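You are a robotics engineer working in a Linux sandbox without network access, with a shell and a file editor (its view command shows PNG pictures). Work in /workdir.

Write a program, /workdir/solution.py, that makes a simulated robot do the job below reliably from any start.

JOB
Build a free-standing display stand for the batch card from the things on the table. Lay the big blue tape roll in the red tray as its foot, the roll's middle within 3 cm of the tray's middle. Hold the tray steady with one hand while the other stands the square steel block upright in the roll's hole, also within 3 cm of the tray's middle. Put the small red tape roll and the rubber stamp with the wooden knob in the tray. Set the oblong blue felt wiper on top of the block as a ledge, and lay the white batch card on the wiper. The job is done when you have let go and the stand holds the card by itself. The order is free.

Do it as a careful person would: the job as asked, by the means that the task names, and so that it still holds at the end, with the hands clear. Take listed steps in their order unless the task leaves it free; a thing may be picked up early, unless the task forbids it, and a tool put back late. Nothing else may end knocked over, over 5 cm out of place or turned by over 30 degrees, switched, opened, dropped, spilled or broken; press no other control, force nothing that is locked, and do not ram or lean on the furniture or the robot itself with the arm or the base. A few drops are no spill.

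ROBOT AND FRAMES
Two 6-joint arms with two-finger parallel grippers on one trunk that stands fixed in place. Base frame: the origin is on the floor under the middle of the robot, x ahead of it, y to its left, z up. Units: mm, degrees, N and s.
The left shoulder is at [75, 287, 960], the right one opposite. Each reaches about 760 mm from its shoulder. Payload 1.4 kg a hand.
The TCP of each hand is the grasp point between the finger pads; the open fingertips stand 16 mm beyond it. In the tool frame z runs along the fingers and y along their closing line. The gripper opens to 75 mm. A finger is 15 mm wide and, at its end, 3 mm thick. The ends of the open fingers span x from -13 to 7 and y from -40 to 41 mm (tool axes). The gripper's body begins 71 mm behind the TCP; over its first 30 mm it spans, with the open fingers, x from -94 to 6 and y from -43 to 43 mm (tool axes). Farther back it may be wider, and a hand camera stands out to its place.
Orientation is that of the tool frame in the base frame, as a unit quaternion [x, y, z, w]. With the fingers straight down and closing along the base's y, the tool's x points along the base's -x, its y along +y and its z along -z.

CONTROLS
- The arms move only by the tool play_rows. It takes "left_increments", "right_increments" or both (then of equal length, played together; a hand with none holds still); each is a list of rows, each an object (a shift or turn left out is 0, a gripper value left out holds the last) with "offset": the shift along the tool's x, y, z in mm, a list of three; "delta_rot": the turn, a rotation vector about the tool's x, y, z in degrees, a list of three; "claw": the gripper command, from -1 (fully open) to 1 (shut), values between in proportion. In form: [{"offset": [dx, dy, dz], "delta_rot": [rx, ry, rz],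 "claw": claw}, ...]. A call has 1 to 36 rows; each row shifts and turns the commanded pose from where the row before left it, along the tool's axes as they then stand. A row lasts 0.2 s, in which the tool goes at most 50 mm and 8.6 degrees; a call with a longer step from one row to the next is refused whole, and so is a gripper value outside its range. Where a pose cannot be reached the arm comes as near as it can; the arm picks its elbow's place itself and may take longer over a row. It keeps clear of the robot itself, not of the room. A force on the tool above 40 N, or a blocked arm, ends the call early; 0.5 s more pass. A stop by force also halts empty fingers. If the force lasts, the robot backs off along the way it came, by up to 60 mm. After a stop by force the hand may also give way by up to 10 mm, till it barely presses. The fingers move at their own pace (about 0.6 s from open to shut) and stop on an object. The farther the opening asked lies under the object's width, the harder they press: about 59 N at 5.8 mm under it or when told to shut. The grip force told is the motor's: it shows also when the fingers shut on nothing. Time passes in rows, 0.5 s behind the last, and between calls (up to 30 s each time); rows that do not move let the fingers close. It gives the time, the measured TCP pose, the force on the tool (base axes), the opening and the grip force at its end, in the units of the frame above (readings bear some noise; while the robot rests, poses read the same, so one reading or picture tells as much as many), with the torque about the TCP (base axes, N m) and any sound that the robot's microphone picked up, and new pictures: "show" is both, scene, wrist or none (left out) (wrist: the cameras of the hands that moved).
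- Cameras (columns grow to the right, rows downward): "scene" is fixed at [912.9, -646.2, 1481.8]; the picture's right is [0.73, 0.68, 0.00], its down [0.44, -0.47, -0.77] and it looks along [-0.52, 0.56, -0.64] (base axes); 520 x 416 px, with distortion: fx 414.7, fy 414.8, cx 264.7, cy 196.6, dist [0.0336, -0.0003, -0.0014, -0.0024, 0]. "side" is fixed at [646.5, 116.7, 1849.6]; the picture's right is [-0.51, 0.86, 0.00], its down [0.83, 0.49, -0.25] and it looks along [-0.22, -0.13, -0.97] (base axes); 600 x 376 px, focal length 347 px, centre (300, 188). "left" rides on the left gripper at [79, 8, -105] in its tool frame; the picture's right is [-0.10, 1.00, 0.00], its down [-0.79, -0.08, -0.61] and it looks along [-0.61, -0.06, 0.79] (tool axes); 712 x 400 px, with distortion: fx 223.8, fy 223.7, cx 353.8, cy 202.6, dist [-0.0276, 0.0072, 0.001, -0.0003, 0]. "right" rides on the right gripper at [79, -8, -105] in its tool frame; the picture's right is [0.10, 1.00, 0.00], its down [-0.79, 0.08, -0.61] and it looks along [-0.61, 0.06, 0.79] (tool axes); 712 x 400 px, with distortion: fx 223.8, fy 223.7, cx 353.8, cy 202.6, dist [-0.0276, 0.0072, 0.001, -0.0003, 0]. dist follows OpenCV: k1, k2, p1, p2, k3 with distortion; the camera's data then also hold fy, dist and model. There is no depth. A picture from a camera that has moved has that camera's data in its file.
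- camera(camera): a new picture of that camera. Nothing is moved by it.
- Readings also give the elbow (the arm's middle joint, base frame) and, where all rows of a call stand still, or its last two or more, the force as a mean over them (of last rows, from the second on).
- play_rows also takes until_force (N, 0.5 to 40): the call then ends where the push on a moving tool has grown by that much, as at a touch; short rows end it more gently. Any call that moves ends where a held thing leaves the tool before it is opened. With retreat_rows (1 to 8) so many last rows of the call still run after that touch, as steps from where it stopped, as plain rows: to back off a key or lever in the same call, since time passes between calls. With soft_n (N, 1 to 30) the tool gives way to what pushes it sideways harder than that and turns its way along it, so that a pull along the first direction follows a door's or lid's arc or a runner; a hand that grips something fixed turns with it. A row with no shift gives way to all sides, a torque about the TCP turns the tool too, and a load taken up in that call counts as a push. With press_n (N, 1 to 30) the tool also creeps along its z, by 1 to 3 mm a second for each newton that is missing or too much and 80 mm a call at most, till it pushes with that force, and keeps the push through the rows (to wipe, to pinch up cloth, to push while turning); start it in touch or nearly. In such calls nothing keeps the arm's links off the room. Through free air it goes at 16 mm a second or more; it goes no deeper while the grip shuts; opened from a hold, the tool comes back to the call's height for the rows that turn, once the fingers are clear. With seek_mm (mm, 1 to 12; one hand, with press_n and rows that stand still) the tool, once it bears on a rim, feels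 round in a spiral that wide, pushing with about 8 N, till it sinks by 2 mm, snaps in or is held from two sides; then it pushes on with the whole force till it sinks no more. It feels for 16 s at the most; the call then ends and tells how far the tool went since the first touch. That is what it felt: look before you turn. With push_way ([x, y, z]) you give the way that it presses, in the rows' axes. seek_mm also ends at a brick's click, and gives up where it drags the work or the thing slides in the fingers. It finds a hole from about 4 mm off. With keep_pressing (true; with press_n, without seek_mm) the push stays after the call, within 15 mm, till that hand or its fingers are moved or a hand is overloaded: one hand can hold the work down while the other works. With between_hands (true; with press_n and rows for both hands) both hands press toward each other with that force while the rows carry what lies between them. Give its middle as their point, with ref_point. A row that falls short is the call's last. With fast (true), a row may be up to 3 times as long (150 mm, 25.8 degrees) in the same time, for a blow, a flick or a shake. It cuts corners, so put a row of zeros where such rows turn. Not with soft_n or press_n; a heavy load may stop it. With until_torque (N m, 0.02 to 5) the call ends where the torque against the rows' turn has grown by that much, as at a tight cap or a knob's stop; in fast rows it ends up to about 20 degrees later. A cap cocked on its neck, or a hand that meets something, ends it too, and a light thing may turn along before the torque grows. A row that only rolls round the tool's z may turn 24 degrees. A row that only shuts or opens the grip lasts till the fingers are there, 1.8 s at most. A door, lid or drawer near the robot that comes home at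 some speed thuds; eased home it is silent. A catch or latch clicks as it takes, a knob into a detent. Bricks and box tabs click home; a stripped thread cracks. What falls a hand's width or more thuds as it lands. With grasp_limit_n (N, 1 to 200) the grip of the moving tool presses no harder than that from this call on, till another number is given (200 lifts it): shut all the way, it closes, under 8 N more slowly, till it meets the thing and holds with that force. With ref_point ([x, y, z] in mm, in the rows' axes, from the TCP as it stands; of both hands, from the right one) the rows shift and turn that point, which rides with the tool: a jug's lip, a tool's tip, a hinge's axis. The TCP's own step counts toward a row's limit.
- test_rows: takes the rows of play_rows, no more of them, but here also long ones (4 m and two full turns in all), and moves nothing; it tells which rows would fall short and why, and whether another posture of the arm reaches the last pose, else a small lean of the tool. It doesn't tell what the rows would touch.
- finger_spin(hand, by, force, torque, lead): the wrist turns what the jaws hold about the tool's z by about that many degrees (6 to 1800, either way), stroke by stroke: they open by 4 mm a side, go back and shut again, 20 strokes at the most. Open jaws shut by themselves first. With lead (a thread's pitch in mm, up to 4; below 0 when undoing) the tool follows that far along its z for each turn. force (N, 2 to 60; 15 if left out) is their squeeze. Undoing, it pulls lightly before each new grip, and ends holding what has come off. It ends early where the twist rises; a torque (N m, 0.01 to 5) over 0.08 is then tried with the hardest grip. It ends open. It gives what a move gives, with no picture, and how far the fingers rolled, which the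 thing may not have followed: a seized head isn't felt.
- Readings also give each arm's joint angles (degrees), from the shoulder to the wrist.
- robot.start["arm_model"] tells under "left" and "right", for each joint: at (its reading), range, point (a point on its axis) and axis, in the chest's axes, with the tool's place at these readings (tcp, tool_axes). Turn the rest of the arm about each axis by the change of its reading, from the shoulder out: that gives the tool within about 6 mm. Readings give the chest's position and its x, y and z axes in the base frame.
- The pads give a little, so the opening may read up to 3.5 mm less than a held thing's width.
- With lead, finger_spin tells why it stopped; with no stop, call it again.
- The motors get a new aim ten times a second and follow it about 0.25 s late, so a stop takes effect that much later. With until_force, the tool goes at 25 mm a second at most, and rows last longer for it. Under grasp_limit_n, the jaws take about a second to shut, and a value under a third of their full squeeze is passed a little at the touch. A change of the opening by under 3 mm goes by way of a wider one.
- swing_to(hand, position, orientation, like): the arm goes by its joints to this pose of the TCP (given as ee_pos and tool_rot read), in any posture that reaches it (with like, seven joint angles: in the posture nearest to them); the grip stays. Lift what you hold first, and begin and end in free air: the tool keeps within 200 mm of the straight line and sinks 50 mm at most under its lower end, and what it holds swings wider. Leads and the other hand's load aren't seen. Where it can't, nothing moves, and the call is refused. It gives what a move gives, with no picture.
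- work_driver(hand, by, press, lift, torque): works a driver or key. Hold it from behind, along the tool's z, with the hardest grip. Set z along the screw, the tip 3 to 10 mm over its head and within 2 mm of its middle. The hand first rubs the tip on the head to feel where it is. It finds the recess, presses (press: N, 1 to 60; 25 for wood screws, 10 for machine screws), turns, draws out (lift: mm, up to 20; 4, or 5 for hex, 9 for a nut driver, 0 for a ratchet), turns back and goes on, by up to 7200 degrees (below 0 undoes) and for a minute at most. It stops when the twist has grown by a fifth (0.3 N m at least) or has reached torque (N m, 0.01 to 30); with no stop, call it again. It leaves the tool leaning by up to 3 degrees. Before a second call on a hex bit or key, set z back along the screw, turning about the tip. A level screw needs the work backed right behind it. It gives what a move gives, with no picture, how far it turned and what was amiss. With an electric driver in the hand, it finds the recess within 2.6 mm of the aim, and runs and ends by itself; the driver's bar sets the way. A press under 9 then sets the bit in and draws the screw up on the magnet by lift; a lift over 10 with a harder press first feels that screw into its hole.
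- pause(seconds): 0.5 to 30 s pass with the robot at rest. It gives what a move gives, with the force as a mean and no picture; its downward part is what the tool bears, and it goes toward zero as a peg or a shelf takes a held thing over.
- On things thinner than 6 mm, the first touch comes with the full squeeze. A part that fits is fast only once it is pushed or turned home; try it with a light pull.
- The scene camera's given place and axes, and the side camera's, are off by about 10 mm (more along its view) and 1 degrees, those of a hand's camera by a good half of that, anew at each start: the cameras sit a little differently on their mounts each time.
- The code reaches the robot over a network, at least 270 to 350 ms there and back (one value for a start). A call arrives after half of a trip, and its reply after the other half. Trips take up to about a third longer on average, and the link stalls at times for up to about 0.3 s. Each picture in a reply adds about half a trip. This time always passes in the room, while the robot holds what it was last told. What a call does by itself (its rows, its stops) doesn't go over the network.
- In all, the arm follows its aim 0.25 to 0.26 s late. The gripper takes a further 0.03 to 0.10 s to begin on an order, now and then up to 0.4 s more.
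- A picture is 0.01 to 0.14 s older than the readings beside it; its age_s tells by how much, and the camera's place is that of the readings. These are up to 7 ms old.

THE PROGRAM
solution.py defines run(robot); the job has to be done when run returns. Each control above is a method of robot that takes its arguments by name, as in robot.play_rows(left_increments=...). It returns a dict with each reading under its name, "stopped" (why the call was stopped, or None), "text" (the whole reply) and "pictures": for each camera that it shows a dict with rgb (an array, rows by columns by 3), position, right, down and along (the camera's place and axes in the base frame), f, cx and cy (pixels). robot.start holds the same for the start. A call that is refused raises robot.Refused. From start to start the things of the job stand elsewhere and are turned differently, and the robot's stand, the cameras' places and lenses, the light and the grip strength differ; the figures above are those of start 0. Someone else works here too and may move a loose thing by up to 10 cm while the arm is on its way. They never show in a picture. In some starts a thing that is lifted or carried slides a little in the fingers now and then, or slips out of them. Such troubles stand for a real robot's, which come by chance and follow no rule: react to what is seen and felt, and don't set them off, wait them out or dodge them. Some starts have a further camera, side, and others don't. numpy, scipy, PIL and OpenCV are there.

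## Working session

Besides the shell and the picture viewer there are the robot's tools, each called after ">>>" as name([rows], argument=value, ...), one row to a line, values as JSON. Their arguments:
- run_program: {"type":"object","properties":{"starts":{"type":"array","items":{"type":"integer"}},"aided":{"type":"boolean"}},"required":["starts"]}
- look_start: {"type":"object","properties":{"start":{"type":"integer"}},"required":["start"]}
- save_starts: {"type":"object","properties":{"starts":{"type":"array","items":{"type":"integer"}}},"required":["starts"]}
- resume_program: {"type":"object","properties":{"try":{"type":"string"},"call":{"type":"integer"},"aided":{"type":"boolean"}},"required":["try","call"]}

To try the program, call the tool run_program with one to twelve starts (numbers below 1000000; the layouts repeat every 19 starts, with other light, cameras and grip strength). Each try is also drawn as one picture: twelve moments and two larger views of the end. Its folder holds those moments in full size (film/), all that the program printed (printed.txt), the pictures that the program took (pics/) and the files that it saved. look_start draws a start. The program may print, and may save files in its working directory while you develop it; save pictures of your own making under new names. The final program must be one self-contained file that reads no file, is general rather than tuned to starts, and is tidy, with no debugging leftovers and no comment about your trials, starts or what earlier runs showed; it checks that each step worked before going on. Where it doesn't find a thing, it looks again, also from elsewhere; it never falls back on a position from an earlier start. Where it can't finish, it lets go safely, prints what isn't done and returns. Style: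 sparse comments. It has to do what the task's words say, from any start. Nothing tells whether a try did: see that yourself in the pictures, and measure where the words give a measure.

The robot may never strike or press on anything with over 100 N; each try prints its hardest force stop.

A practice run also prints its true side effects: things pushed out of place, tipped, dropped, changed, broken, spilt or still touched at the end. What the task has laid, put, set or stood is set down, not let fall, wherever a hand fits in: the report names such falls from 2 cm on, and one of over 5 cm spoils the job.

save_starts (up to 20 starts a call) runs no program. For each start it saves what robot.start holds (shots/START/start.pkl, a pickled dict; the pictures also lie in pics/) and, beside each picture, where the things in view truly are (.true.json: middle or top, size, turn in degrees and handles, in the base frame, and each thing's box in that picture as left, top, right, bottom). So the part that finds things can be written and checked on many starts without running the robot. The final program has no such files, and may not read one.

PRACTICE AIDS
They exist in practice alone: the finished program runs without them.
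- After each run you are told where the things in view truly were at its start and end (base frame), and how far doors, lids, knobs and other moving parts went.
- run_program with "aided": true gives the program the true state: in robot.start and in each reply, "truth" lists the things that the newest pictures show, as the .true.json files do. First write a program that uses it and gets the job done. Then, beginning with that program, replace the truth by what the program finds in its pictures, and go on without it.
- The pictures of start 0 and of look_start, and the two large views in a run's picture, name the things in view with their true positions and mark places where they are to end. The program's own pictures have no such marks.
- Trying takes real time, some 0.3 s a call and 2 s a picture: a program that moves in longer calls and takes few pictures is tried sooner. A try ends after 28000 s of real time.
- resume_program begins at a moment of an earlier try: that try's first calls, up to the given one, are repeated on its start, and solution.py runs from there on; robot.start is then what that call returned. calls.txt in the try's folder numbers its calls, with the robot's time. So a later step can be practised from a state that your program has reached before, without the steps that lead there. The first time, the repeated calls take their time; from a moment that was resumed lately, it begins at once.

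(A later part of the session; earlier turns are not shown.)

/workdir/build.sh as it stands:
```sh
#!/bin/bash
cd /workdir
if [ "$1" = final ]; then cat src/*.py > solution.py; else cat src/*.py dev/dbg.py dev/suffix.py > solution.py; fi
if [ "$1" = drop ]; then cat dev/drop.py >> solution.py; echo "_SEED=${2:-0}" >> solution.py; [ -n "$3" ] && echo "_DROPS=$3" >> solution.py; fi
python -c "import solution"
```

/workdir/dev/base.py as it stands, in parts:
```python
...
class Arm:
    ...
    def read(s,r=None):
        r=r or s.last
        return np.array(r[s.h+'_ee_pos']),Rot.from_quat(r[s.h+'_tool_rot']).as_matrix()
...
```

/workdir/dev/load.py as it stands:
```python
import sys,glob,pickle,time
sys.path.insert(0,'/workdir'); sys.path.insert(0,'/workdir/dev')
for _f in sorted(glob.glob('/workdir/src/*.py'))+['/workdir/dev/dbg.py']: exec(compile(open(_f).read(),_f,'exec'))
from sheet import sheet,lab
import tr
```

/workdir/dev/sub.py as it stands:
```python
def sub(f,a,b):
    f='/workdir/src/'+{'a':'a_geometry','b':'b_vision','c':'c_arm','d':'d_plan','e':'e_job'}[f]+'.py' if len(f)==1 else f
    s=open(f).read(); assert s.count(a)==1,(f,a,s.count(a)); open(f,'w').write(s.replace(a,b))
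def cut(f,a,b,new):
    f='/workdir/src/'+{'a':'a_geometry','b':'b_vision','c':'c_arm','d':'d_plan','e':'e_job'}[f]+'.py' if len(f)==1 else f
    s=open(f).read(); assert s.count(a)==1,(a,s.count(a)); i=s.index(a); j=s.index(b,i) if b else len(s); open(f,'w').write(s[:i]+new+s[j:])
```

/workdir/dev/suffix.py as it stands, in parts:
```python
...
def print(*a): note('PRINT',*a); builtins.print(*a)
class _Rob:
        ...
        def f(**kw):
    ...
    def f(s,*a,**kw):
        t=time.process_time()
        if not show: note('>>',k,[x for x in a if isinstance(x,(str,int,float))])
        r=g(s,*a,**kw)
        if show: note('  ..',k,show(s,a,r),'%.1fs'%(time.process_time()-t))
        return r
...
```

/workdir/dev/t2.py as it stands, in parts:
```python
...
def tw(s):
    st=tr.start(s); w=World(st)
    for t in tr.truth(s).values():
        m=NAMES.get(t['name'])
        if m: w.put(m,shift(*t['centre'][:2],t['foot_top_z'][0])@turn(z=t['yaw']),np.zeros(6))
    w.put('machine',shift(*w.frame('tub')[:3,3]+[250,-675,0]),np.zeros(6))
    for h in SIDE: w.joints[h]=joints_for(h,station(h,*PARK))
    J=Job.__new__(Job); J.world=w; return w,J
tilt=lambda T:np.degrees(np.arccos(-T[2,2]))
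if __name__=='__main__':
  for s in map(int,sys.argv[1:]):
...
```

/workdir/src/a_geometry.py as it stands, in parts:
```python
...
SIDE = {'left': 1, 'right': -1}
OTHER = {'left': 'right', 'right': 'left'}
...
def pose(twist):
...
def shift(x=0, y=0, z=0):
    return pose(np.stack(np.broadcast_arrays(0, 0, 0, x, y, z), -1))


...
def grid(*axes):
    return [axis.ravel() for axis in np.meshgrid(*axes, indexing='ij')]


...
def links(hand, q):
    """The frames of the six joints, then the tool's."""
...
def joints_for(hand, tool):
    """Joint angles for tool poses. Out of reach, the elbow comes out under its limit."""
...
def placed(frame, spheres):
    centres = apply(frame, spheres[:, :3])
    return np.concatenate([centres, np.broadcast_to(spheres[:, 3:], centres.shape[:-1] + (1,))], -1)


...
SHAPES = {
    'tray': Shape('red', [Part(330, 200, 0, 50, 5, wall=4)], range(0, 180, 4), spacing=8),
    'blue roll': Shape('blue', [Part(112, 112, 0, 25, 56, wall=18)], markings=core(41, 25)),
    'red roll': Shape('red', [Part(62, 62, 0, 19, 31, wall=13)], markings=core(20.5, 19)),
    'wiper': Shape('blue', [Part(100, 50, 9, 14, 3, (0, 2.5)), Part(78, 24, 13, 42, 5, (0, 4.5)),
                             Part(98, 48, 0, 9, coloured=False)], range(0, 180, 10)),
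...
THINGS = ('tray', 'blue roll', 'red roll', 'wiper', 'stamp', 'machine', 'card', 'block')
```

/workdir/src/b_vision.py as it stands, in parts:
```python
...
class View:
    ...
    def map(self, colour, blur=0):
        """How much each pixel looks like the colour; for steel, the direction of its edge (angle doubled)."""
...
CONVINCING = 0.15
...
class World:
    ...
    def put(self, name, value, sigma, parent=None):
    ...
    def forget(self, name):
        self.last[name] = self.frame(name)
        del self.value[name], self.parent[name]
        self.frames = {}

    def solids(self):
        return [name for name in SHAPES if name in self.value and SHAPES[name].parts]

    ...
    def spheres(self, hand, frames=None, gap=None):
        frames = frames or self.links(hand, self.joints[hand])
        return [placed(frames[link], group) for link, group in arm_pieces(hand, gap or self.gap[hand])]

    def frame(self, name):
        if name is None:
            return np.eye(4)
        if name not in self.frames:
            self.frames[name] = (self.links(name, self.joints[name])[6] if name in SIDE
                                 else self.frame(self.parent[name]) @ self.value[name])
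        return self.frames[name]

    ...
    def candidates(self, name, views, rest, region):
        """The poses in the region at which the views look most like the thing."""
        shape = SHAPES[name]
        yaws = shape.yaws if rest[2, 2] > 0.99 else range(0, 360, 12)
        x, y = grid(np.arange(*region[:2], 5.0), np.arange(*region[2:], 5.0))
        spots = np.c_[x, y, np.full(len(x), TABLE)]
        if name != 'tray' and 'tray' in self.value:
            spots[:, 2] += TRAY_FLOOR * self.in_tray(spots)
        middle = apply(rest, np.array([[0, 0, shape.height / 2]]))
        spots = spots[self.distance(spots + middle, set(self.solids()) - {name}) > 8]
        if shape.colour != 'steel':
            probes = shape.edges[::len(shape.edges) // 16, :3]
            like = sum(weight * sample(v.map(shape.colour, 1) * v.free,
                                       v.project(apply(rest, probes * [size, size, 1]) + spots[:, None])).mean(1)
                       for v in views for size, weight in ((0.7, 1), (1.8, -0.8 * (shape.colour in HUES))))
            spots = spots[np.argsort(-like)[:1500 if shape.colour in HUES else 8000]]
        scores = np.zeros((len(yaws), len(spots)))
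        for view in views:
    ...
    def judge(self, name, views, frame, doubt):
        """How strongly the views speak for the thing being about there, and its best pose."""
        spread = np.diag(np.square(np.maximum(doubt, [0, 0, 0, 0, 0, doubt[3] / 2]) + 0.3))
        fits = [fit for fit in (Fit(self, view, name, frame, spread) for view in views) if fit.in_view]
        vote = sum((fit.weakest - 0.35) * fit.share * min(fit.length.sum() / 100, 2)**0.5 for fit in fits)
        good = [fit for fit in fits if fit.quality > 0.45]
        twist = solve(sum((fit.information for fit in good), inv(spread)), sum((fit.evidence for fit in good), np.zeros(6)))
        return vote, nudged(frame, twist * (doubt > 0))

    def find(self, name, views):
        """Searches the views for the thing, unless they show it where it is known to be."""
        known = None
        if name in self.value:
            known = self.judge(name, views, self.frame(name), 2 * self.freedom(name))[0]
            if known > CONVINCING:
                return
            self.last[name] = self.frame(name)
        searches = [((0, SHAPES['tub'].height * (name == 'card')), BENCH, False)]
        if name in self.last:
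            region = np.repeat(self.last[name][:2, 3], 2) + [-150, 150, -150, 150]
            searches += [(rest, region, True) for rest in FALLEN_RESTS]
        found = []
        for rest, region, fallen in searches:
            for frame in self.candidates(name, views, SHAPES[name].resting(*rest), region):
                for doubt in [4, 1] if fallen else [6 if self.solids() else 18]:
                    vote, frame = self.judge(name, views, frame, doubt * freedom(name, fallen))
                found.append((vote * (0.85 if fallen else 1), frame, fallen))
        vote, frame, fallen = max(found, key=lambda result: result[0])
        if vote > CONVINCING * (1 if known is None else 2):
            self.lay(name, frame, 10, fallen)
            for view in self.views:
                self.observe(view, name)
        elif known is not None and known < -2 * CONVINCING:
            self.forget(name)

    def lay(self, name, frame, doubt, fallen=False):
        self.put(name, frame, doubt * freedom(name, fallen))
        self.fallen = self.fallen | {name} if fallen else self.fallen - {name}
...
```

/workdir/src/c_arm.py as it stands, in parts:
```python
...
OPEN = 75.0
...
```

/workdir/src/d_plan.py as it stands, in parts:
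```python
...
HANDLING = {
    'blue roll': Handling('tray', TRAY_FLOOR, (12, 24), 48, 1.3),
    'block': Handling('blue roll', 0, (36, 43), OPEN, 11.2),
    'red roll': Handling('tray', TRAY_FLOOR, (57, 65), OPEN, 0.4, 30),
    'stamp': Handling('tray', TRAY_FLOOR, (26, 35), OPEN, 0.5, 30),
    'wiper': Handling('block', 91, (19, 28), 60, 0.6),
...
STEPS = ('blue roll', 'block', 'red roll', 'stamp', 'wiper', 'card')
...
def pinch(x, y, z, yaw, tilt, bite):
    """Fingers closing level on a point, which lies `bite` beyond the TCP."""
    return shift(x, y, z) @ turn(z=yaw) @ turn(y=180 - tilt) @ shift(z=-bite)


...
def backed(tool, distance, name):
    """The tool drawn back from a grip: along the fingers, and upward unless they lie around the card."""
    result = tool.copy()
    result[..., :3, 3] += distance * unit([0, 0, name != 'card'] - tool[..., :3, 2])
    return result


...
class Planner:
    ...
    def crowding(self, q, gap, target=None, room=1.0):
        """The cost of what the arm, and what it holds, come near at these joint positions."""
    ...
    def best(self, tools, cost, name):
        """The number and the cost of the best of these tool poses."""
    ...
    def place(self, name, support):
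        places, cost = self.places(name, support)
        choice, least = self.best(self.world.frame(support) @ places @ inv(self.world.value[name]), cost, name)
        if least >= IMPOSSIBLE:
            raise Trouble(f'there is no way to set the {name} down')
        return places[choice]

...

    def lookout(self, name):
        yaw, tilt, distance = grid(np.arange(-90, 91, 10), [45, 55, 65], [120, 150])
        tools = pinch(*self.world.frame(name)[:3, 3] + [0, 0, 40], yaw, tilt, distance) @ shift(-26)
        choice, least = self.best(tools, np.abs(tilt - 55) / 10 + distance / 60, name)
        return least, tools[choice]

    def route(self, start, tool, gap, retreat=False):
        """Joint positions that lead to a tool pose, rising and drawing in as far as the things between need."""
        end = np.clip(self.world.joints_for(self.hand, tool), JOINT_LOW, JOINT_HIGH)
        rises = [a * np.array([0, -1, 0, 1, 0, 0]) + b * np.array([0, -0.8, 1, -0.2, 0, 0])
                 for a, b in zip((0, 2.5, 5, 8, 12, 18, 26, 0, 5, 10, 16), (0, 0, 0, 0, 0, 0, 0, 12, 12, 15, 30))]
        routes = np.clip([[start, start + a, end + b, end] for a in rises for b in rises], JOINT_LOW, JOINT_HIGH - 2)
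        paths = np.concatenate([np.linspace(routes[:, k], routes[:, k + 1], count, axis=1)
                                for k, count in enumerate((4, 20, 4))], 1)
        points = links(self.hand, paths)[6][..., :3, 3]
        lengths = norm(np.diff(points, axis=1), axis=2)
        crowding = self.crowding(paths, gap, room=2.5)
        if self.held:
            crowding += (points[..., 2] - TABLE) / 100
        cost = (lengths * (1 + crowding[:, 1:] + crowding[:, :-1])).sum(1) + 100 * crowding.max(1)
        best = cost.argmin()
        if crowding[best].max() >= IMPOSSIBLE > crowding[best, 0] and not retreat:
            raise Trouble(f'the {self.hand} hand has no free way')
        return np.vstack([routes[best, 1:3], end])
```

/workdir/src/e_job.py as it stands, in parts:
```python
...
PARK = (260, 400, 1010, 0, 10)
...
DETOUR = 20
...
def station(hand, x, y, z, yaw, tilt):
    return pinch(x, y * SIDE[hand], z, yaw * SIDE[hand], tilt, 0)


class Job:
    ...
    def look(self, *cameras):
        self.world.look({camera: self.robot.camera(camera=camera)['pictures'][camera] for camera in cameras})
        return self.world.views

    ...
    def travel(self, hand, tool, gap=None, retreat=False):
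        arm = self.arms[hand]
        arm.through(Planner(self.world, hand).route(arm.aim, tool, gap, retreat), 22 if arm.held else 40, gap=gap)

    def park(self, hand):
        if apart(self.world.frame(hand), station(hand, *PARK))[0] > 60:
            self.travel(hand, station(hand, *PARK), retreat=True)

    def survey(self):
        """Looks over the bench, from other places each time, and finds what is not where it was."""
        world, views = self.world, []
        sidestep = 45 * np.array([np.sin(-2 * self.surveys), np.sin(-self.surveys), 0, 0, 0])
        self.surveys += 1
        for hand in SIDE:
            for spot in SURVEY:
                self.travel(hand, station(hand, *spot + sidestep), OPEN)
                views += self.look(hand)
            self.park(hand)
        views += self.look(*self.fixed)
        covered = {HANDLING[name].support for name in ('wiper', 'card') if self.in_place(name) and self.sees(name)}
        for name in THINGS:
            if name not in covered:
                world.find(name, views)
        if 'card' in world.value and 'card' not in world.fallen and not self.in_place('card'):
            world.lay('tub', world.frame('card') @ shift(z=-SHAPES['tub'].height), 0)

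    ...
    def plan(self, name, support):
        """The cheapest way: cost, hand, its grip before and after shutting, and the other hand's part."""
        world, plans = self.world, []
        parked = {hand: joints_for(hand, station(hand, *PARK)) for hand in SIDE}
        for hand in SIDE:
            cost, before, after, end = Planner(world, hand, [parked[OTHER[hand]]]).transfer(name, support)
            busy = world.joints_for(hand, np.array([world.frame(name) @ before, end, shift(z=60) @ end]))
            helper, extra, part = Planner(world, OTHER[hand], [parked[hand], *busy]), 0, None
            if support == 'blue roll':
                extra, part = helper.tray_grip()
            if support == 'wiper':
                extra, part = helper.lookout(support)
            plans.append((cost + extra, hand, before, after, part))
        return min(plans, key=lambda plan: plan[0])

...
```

```bash
cd /workdir && pkill -f ub.py; python - <<'E'
exec(open('dev/sub.py').read())
sub('b',"set(self.solids()) - {name}) > 8]","set(self.solids()) - {name, 'tub'}) > 8]")
sub('b',"(fit.weakest - 0.35)","(fit.weakest - 0.32)")
sub('b','''"""Searches the views for the thing, unless they show it where it is known to be."""''','''"""Searches the views for the thing, unless they show it where it is known to be. Gives the likeliest pose."""''')
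sub('b',"""            if known > CONVINCING:
                return
""","""            if known > CONVINCING:
                return self.frame(name)
""")
sub('b',"for doubt in [4, 1] if fallen else [6 if self.solids() else 18]:","for doubt in [5, 1.3] if self.solids() else [18]:")
sub('b',"""            self.forget(name)

    def lay""","""            self.forget(name)
        return frame

    def lay""")
sub('d',"""    def lookout(self, name):
        yaw, tilt, distance = grid(np.arange(-90, 91, 10), [45, 55, 65], [120, 150])
        tools = pinch(*self.world.frame(name)[:3, 3] + [0, 0, 40], yaw, tilt, distance) @ shift(-26)
        choice, least = self.best(tools, np.abs(tilt - 55) / 10 + distance / 60, name)
""","""    def lookout(self, frame):
        yaw, tilt, distance = grid(np.arange(-90, 91, 10), [35, 45, 55, 65], [175, 205])
        tools = pinch(*frame[:3, 3] + [0, 0, 50], yaw, tilt, distance) @ shift(-26)
        choice, least = self.best(tools, np.abs(tilt - 55) / 10 + distance / 60, 'block')
""")
sub('e',"extra, part = helper.lookout(support)","extra, part = helper.lookout(world.frame(support))")
sub('e',"""        for name in THINGS:
            if name not in covered:
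                world.find(name, views)
""","""        hunches = {name: world.find(name, views) for name in THINGS if name not in covered}
        for name, hunch in hunches.items():
            if name not in world.value and 'machine' in world.value:
                views += self.inspect(hunch)
                world.find(name, views)
""")
sub('e',"""    def survey(self):""","""    def inspect(self, frame):
        views = []
        for hand in SIDE:
            cost, tool = Planner(self.world, hand).lookout(frame)
            if cost < DETOUR:
                self.travel(hand, tool, OPEN)
                views += self.look(hand)
                self.park(hand)
        return views

    def survey(self):""")
sub('d',"for k, count in enumerate((4, 20, 4))","for k, count in enumerate((4, 28, 4))")
E
grep -n "def access" -A8 src/d_plan.py
```

```text
100:    def access(self, tools, name):
101-        world, opening = self.world, HANDLING[name].opening
102-        between = apply(tools, np.linspace([0, -opening / 2, 12], [0, opening / 2, 12], 16))
103-        pinches_more = world.distance(between, set(world.solids()) - {name, 'tub'}).min(-1) < 2
104-        return IMPOSSIBLE * pinches_more + sum(
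105-            weight * self.crowding(world.joints_for(self.hand, backed(tools, distance, name)), opening, name)
106-            for distance, weight in ((0, 1), (25, 0.6), (60, 0.4)))
107-
108-    def reach(self, tools, name):
```

```bash
cd /workdir && python - <<'E'
exec(open('dev/sub.py').read())
sub('d',"distance / 60, 'block')","distance / 60, None)")
sub('d',"world, opening = self.world, HANDLING[name].opening\n","world, opening = self.world, HANDLING[name].opening if name else OPEN\n")
E
cat > dev/t15.py <<'E'
__name__='x'
exec(open('/workdir/dev/t2.py').read())
def clear(w,h,q0,r,gap):
    P=Planner(w,h); r=np.vstack([q0,r]); path=np.vstack([np.linspace(r[k],r[k+1],n) for k,n in enumerate((10,80,10))]); fr=w.links(h,path)
    S=np.concatenate(w.spheres(h,fr,gap),-2); names=set(w.solids())-set(P.held); f=lambda S:(w.distance(S[...,:3],names)-S[...,3]).min(-1)
    o=[f(S),(cdist(S[...,:3].reshape(-1,3),P.other[:,:3])-P.other[:,3]).min(1).reshape(S.shape[:2]).__sub__(S[...,3]).min(-1)]
    for m in P.held: o.append(f(placed(fr[6]@w.value[m],SHAPES[m].spheres)))
    return '/'.join('%d%s'%(min(x.min(),99),'!'*bool(x.min()<min(x[0]-2,x[-1]-2,lim))) for x,lim in zip(o,(20,45,20)))
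def work(s):
    w,J=tw(s); o=[]
    for m in STEPS:
        sup=HANDLING[m].support; c,h,b,a,p=J.plan(m,sup); T=w.frame(m)@b
        o_=OTHER[h]; w.joints[o_]=joints_for(o_,station(o_,*PARK)) if p is None else w.joints_for(o_,w.frame('tray')@p if m=='block' else p)
        q0=joints_for(h,station(h,*PARK)); a1=clear(w,h,q0,Planner(w,h).route(q0,backed(T,70,m),HANDLING[m].opening),HANDLING[m].opening)
        w.put(m,inv(a),np.zeros(6),h); P=Planner(w,h); F=w.frame(sup)@P.place(m,sup); w.gap[h]=np.mean(HANDLING[m].width)
        q0=w.joints_for(h,shift(z=35)@T); a2=clear(w,h,q0,P.route(q0,shift(z=48)@F@a,None),None)
        o.append('%s %s %.0f %s %s'%(m[:3],h[0],c,a1,a2)); w.put(m,F,np.zeros(6))
    return '%2d '%s+' | '.join(o)
import multiprocessing as mp
work.__module__='__main__'
for r in mp.Pool(2).imap(work,map(int,sys.argv[1:])): print(r,flush=True)
E
OMP_NUM_THREADS=1 OPENBLAS_NUM_THREADS=1 python dev/t15.py $(seq 0 18)
```

```text
 0 blu r 0 47/99 22/99/17! | blo l 2 30/99 42/94/15 | red l 0 54/99 26/99/17 | sta r 0 44/99 60/99/14! | wip r 2 46/99 59/99/17! | car l 6 47/99 28/99/2
 1 blu r 1 47/99 28/99/6 | blo l 1 33/99 69/79/18! | red l 5 33/99 19/99/11! | sta r 0 44/99 61/99/15! | wip r 0 47/99 41/99/17! | car l 6 47/99 28/99/2
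 2 blu r 1 33/99 27/99/20 | blo l 1 33/99 33/90/18! | red l 0 55/99 28/99/21 | sta r 0 45/99 62/99/18 | wip r 2 45/99 58/99/23 | car l 6 47/99 28/99/2
 3 blu r 0 43/99 28/99/6 | blo l 4 30/99 15/58/14! | red l 1 54/99 27/99/21 | sta r 1 45/99 64/99/25 | wip r 1 49/99 55/99/30 | car l 6 48/99 29/99/2
 4 blu r 0 48/99 29/99/22 | blo l 1 35/99 73/77/20 | red l 0 55/99 22/99/16! | sta r 0 44/99 57/99/17! | wip r 1 47/99 56/99/32 | car l 7 47/99 28/99/2
 5 blu r 1 46/99 22/99/20 | blo l 1 32/99 59/68/19! | red l 0 42/99 26/99/16 | sta r 0 44/99 60/99/13! | wip r 2 44/99 33/99/11! | car l 6 47/99 28/99/2
 6 blu r 0 26/99 31/99/3 | blo l 1 32/99 71/85/19! | red l 1 55/99 23/99/20 | sta r 0 45/99 62/99/17! | wip r 0 49/99 51/99/18! | car l 6 48/99 29/99/2
 7 blu r 0 50/99 24/99/18! | blo l 2 32/99 62/86/18! | red l 1 44/99 18/99/2 | sta r 0 45/99 62/99/18 | wip r 0 49/99 49/99/24 | car l 6 48/99 29/99/2
 8 blu r 0 50/99 27/99/21 | blo l 2 33/99 48/79/20 | red l 1 55/99 31/99/20 | sta r 0 44/99 36/99/20 | wip r 0 47/99 47/99/24 | car l 6 47/99 28/99/2
 9 blu r 0 47/99 34/99/7 | blo l 1 29/99 59/79/16! | red l 1 45/99 27/99/14! | sta r 0 44/99 60/99/14! | wip r 1 45/99 47/99/17! | car l 6 47/99 28/99/2
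10 blu r 0 50/99 28/99/20 | blo l 1 33/99 63/99/21 | red l 1 37/99 17/99/23 | sta r 1 45/99 60/99/24 | wip r 1 47/99 53/99/18! | car l 6 48/99 29/99/2
11 blu r 0 29/99 26/99/16! | blo l 16 39/99 6/76/0 | red l 0 54/99 27/99/20 | sta r 0 45/99 62/99/22 | wip r 1 47/99 49/99/17! | car l 6 47/99 28/99/2
12 blu r 2 46/99 33/99/17! | blo l 6 37/99 43/71/22 | red l 2 44/99 17/99/-3! | sta r 1 44/99 27/99/18! | wip r 1 47/99 62/99/19! | car l 5 48/99 29/98/2
13 blu r 0 49/99 26/99/21 | blo l 1 33/99 70/86/16! | red l 1 54/99 31/99/25 | sta r 0 45/99 63/99/18 | wip r 0 39/99 34/99/18! | car l 6 47/99 28/99/2
14 blu r 2 44/99 33/99/14 | blo l 1 32/99 59/59/20 | red l 19 31/99 20/99/18! | sta r 0 44/99 62/99/19 | wip r 2 41/99 41/99/14! | car l 6 47/99 28/99/2
15 blu r 0 23/99 26/99/14 | blo l 2 33/99 72/75/18! | red l 1 55/99 32/99/17! | sta r 0 45/99 63/99/16! | wip r 0 48/99 46/99/20 | car l 6 48/99 29/99/2
16 blu r 2 44/99 30/99/23 | blo l 2 33/99 48/68/22 | red l 1 54/99 23/99/17! | sta r 1 44/99 57/99/12 | wip r 2 44/99 46/99/20 | car l 6 47/99 28/99/2
17 blu r 0 49/99 30/99/15 | blo l 2 32/99 46/84/21 | red l 1 40/99 23/99/25 | sta r 0 44/99 63/99/17 | wip r 0 47/99 48/99/21 | car l 5 48/99 29/99/2
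18 blu r 0 47/99 27/99/21 | blo l 3 32/99 64/75/20 | red l 0 54/99 25/99/21 | sta r 1 44/99 35/99/16! | wip r 1 44/99 47/99/19! | car l 5 47/99 28/99/2
```

```bash
cd /workdir && cat > /tmp/z.py <<'E'
exec(open('/workdir/dev/t15.py').read().split('import multi')[0])
_c=clear
def clear(w,h,q0,r,gap):
    P=Planner(w,h)
    if P.held==[sys.argv[2]]:
        r2=np.vstack([q0,r]); print(r2.round()); path=np.vstack([np.linspace(r2[k],r2[k+1],n) for k,n in enumerate((10,10,4))]); fr=w.links(h,path); m=P.held[0]
        S=placed(fr[6]@w.value[m],SHAPES[m].spheres); c=P.crowding(path,gap,room=2.5)
        for k in range(len(path)): print(fr[6][k,:3,3].round(),{n:int(d) for n in set(w.solids())-{m} for d in [w.distance(S[k,:,:3],[n]).min()-1] if d<30},c[k].round(1))
    return _c(w,h,q0,r,gap)
print(work(int(sys.argv[1])))
E
python /tmp/z.py 12 'red roll'
```

```text
[[ -4.  64.  50.  19.  -8.   7.]
 [ -4.  54.  62.  16.  -8.   7.]
 [-49.  41.  81.  18.  29. -30.]
 [-49.  51.  69.  20.  29. -30.]]
[709. 233. 839.] {'machine': 0} 13.5
[707. 233. 842.] {'machine': -3} 118.4
[704. 233. 845.] {'machine': -1} 15.8
[702. 233. 848.] {'machine': 0} 11.8
[699. 233. 852.] {'machine': 3} 7.7
[696. 234. 855.] {'machine': 6} 3.7
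[694. 234. 858.] {'machine': 9} 1.6
[691. 234. 861.] {'machine': 12} 1.1
[688. 234. 863.] {'machine': 15} 0.6
[685. 234. 866.] {'machine': 18} 0.3
[685. 234. 866.] {'machine': 18} 0.3
[671. 191. 866.] {} 0.0
[654. 149. 866.] {} 0.0
[634. 109. 866.] {} 0.0
[612.  72. 867.] {} 0.0
[587.  37. 868.] {} 0.0
[560.   4. 870.] {'tray': 17} 0.3
[531. -25. 872.] {'tray': 16} 0.5
[501. -52. 875.] {'tray': 19} 0.2
[469. -76. 878.] {'tray': 25} 0.0
[469. -76. 878.] {'tray': 25} 0.0
[477. -85. 871.] {'tray': 25} 0.0
[485. -93. 864.] {'tray': 29} 0.0
[ 492. -101.  856.] {'blue roll': 25} 0.0
12 blu r 2 46/99 33/99/17! | blo l 6 37/99 43/71/22 | red l 2 44/99 17/99/-3! | sta r 1 44/99 27/99/18! | wip r 1 47/99 62/99/19! | car l 5 48/99 29/98/2
```

```bash
cd /workdir && sed -i 's/room=2.5/room=3/' src/d_plan.py && export OMP_NUM_THREADS=1 OPENBLAS_NUM_THREADS=1; python dev/t15.py 0 1 3 5 9 11 12 14; timeout 400 python dev/reg.py '017_start78' '017_start89' '014_start24' '016_start63' '013_start13' '013_start11' 015_start55 017_start87; ./build.sh; mkdir -p old/src_v6; cp src/* old/src_v6/ 2>/dev/null
```

```text
 0 blu r 0 47/99 34/99/21 | blo l 2 30/99 42/94/15 | red l 0 54/99 27/99/17 | sta r 0 44/99 60/99/27 | wip r 2 46/99 59/99/17! | car l 6 47/99 28/99/2
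 1 blu r 1 47/99 28/99/6 | blo l 1 33/99 69/79/18! | red l 5 33/99 19/99/11! | sta r 0 44/99 61/99/22 | wip r 0 47/99 41/99/17! | car l 6 47/99 28/99/2
 3 blu r 0 43/99 28/99/6 | blo l 4 30/99 15/58/14! | red l 1 54/99 27/99/21 | sta r 1 45/99 64/99/25 | wip r 1 49/99 55/99/30 | car l 6 48/99 29/99/2
 5 blu r 1 46/99 22/99/20 | blo l 1 32/99 59/68/23 | red l 0 42/99 26/99/16 | sta r 0 44/99 60/99/22 | wip r 2 44/99 43/99/19! | car l 6 47/99 28/99/2
 9 blu r 0 47/99 34/99/7 | blo l 1 29/99 59/79/24 | red l 1 45/99 27/99/14! | sta r 0 44/99 60/99/27 | wip r 1 45/99 47/99/17! | car l 6 47/99 28/99/2
11 blu r 0 29/99 39/99/20 | blo l 16 39/99 6/76/0 | red l 0 54/99 27/99/20 | sta r 0 45/99 62/99/22 | wip r 1 47/99 49/99/17! | car l 6 47/99 28/99/2
12 blu r 2 46/99 33/99/17! | blo l 6 37/99 43/71/23 | red l 2 44/99 17/99/-3! | sta r 1 44/99 27/99/18! | wip r 1 47/99 62/99/19! | car l 5 48/99 29/98/2
14 blu r 2 44/99 33/99/14 | blo l 1 32/99 59/59/23 | red l 19 31/99 20/99/18! | sta r 0 44/99 62/99/21 | wip r 2 41/99 47/99/22 | car l 6 47/99 28/99/2
11 tra 1.7/-9.0 blu 1.5/-0.7 red 0.9/-0.1 wip 0.7/-0.2 sta 0.4/-0.1 | tra k4.3 blu k4.3 red k3.5 wip k2.6 sta k1.9 mac 1.0/1.0 *** car 4.6/-9.0 blo 0.5/-0.3
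13 tra 1.4/-9.0 blu 1.5/-0.4 red 1.3/-0.0 wip 0.3/-0.1 sta 0.5/-0.1 | tra k4.6 blu k4.8 red k4.3 wip k2.0 sta k2.2 mac 1.4/1.3 *** car 5.0/-9.0 blo 0.6/-0.1
24 tra 0.8/-0.0 blu 0.7/-0.2 red 0.9/0.1 wip 0.5/-0.2 sta 0.2/-0.0 *** | tra k4.0 blu k3.2 red k3.6 wip k2.5 sta k1.4 mac 1.1/1.0 *** car 4.5/-9.0 blo 0.4/-0.5
55 tra 1.6/-9.0 blu 1.1/-0.5 red 1.1/-0.0 wip 0.7/-9.0 sta 0.4/-0.1 | tra k4.9 blu k3.7 red k3.0 wip k2.5 sta k1.6 mac 1.2/1.2 *** car 4.7/-9.0 blo 0.7/-0.3
63 tra 1.0/-9.0 blu 0.3/-0.2 red 0.7/0.0 wip 0.4/-0.1 sta 0.4/-0.0 | tra k3.3 blu k3.6 red k4.0 wip k1.7 sta k1.6 mac 0.9/0.9 *** car 4.0/-9.0 blo 1.8/-0.2
78 tra 1.8/-0.1 blu 1.4/-0.6 red 1.6/-0.1 wip 0.9/-9.0 sta 0.5/-0.2 | tra k4.3 blu k5.1 red k4.9 wip k2.7 sta k1.4 mac 1.3/1.3 *** car 5.2/-9.0 blo 0.0/-0.2 ***
87 tra 1.8/-9.0 blu 1.0/-0.5 red 0.8/-0.0 wip 0.7/-9.0 sta 0.4/-0.2 | tra k5.5 blu k3.8 red k3.1 wip k2.8 sta k2.1 mac 1.5/1.5 *** car 4.8/-9.0 blo 0.7/0.1
89 tra 1.3/-9.0 blu 1.7/-0.4 red 0.9/-0.0 wip 0.6/-0.1 sta 0.5/-0.1 | tra k4.4 blu k4.7 red k3.3 wip k1.7 sta k2.0 mac 1.8/1.6 *** car 4.8/-9.0 blo 0.4/-0.2
```

```bash
cd /workdir && python - <<'E'
exec(open('dev/sub.py').read())
sub('b',"def find(self, name, views):","def find(self, name, views, enough=2 * CONVINCING):")
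sub('b',"if vote > CONVINCING * (1 if known is None else 2):","if vote > enough:")
sub('e',"""                views += self.inspect(hunch)
                world.find(name, views)""","""                views += self.inspect(hunch)
                world.find(name, views, CONVINCING)""")
E
./build.sh
```

```text
(no output)
```

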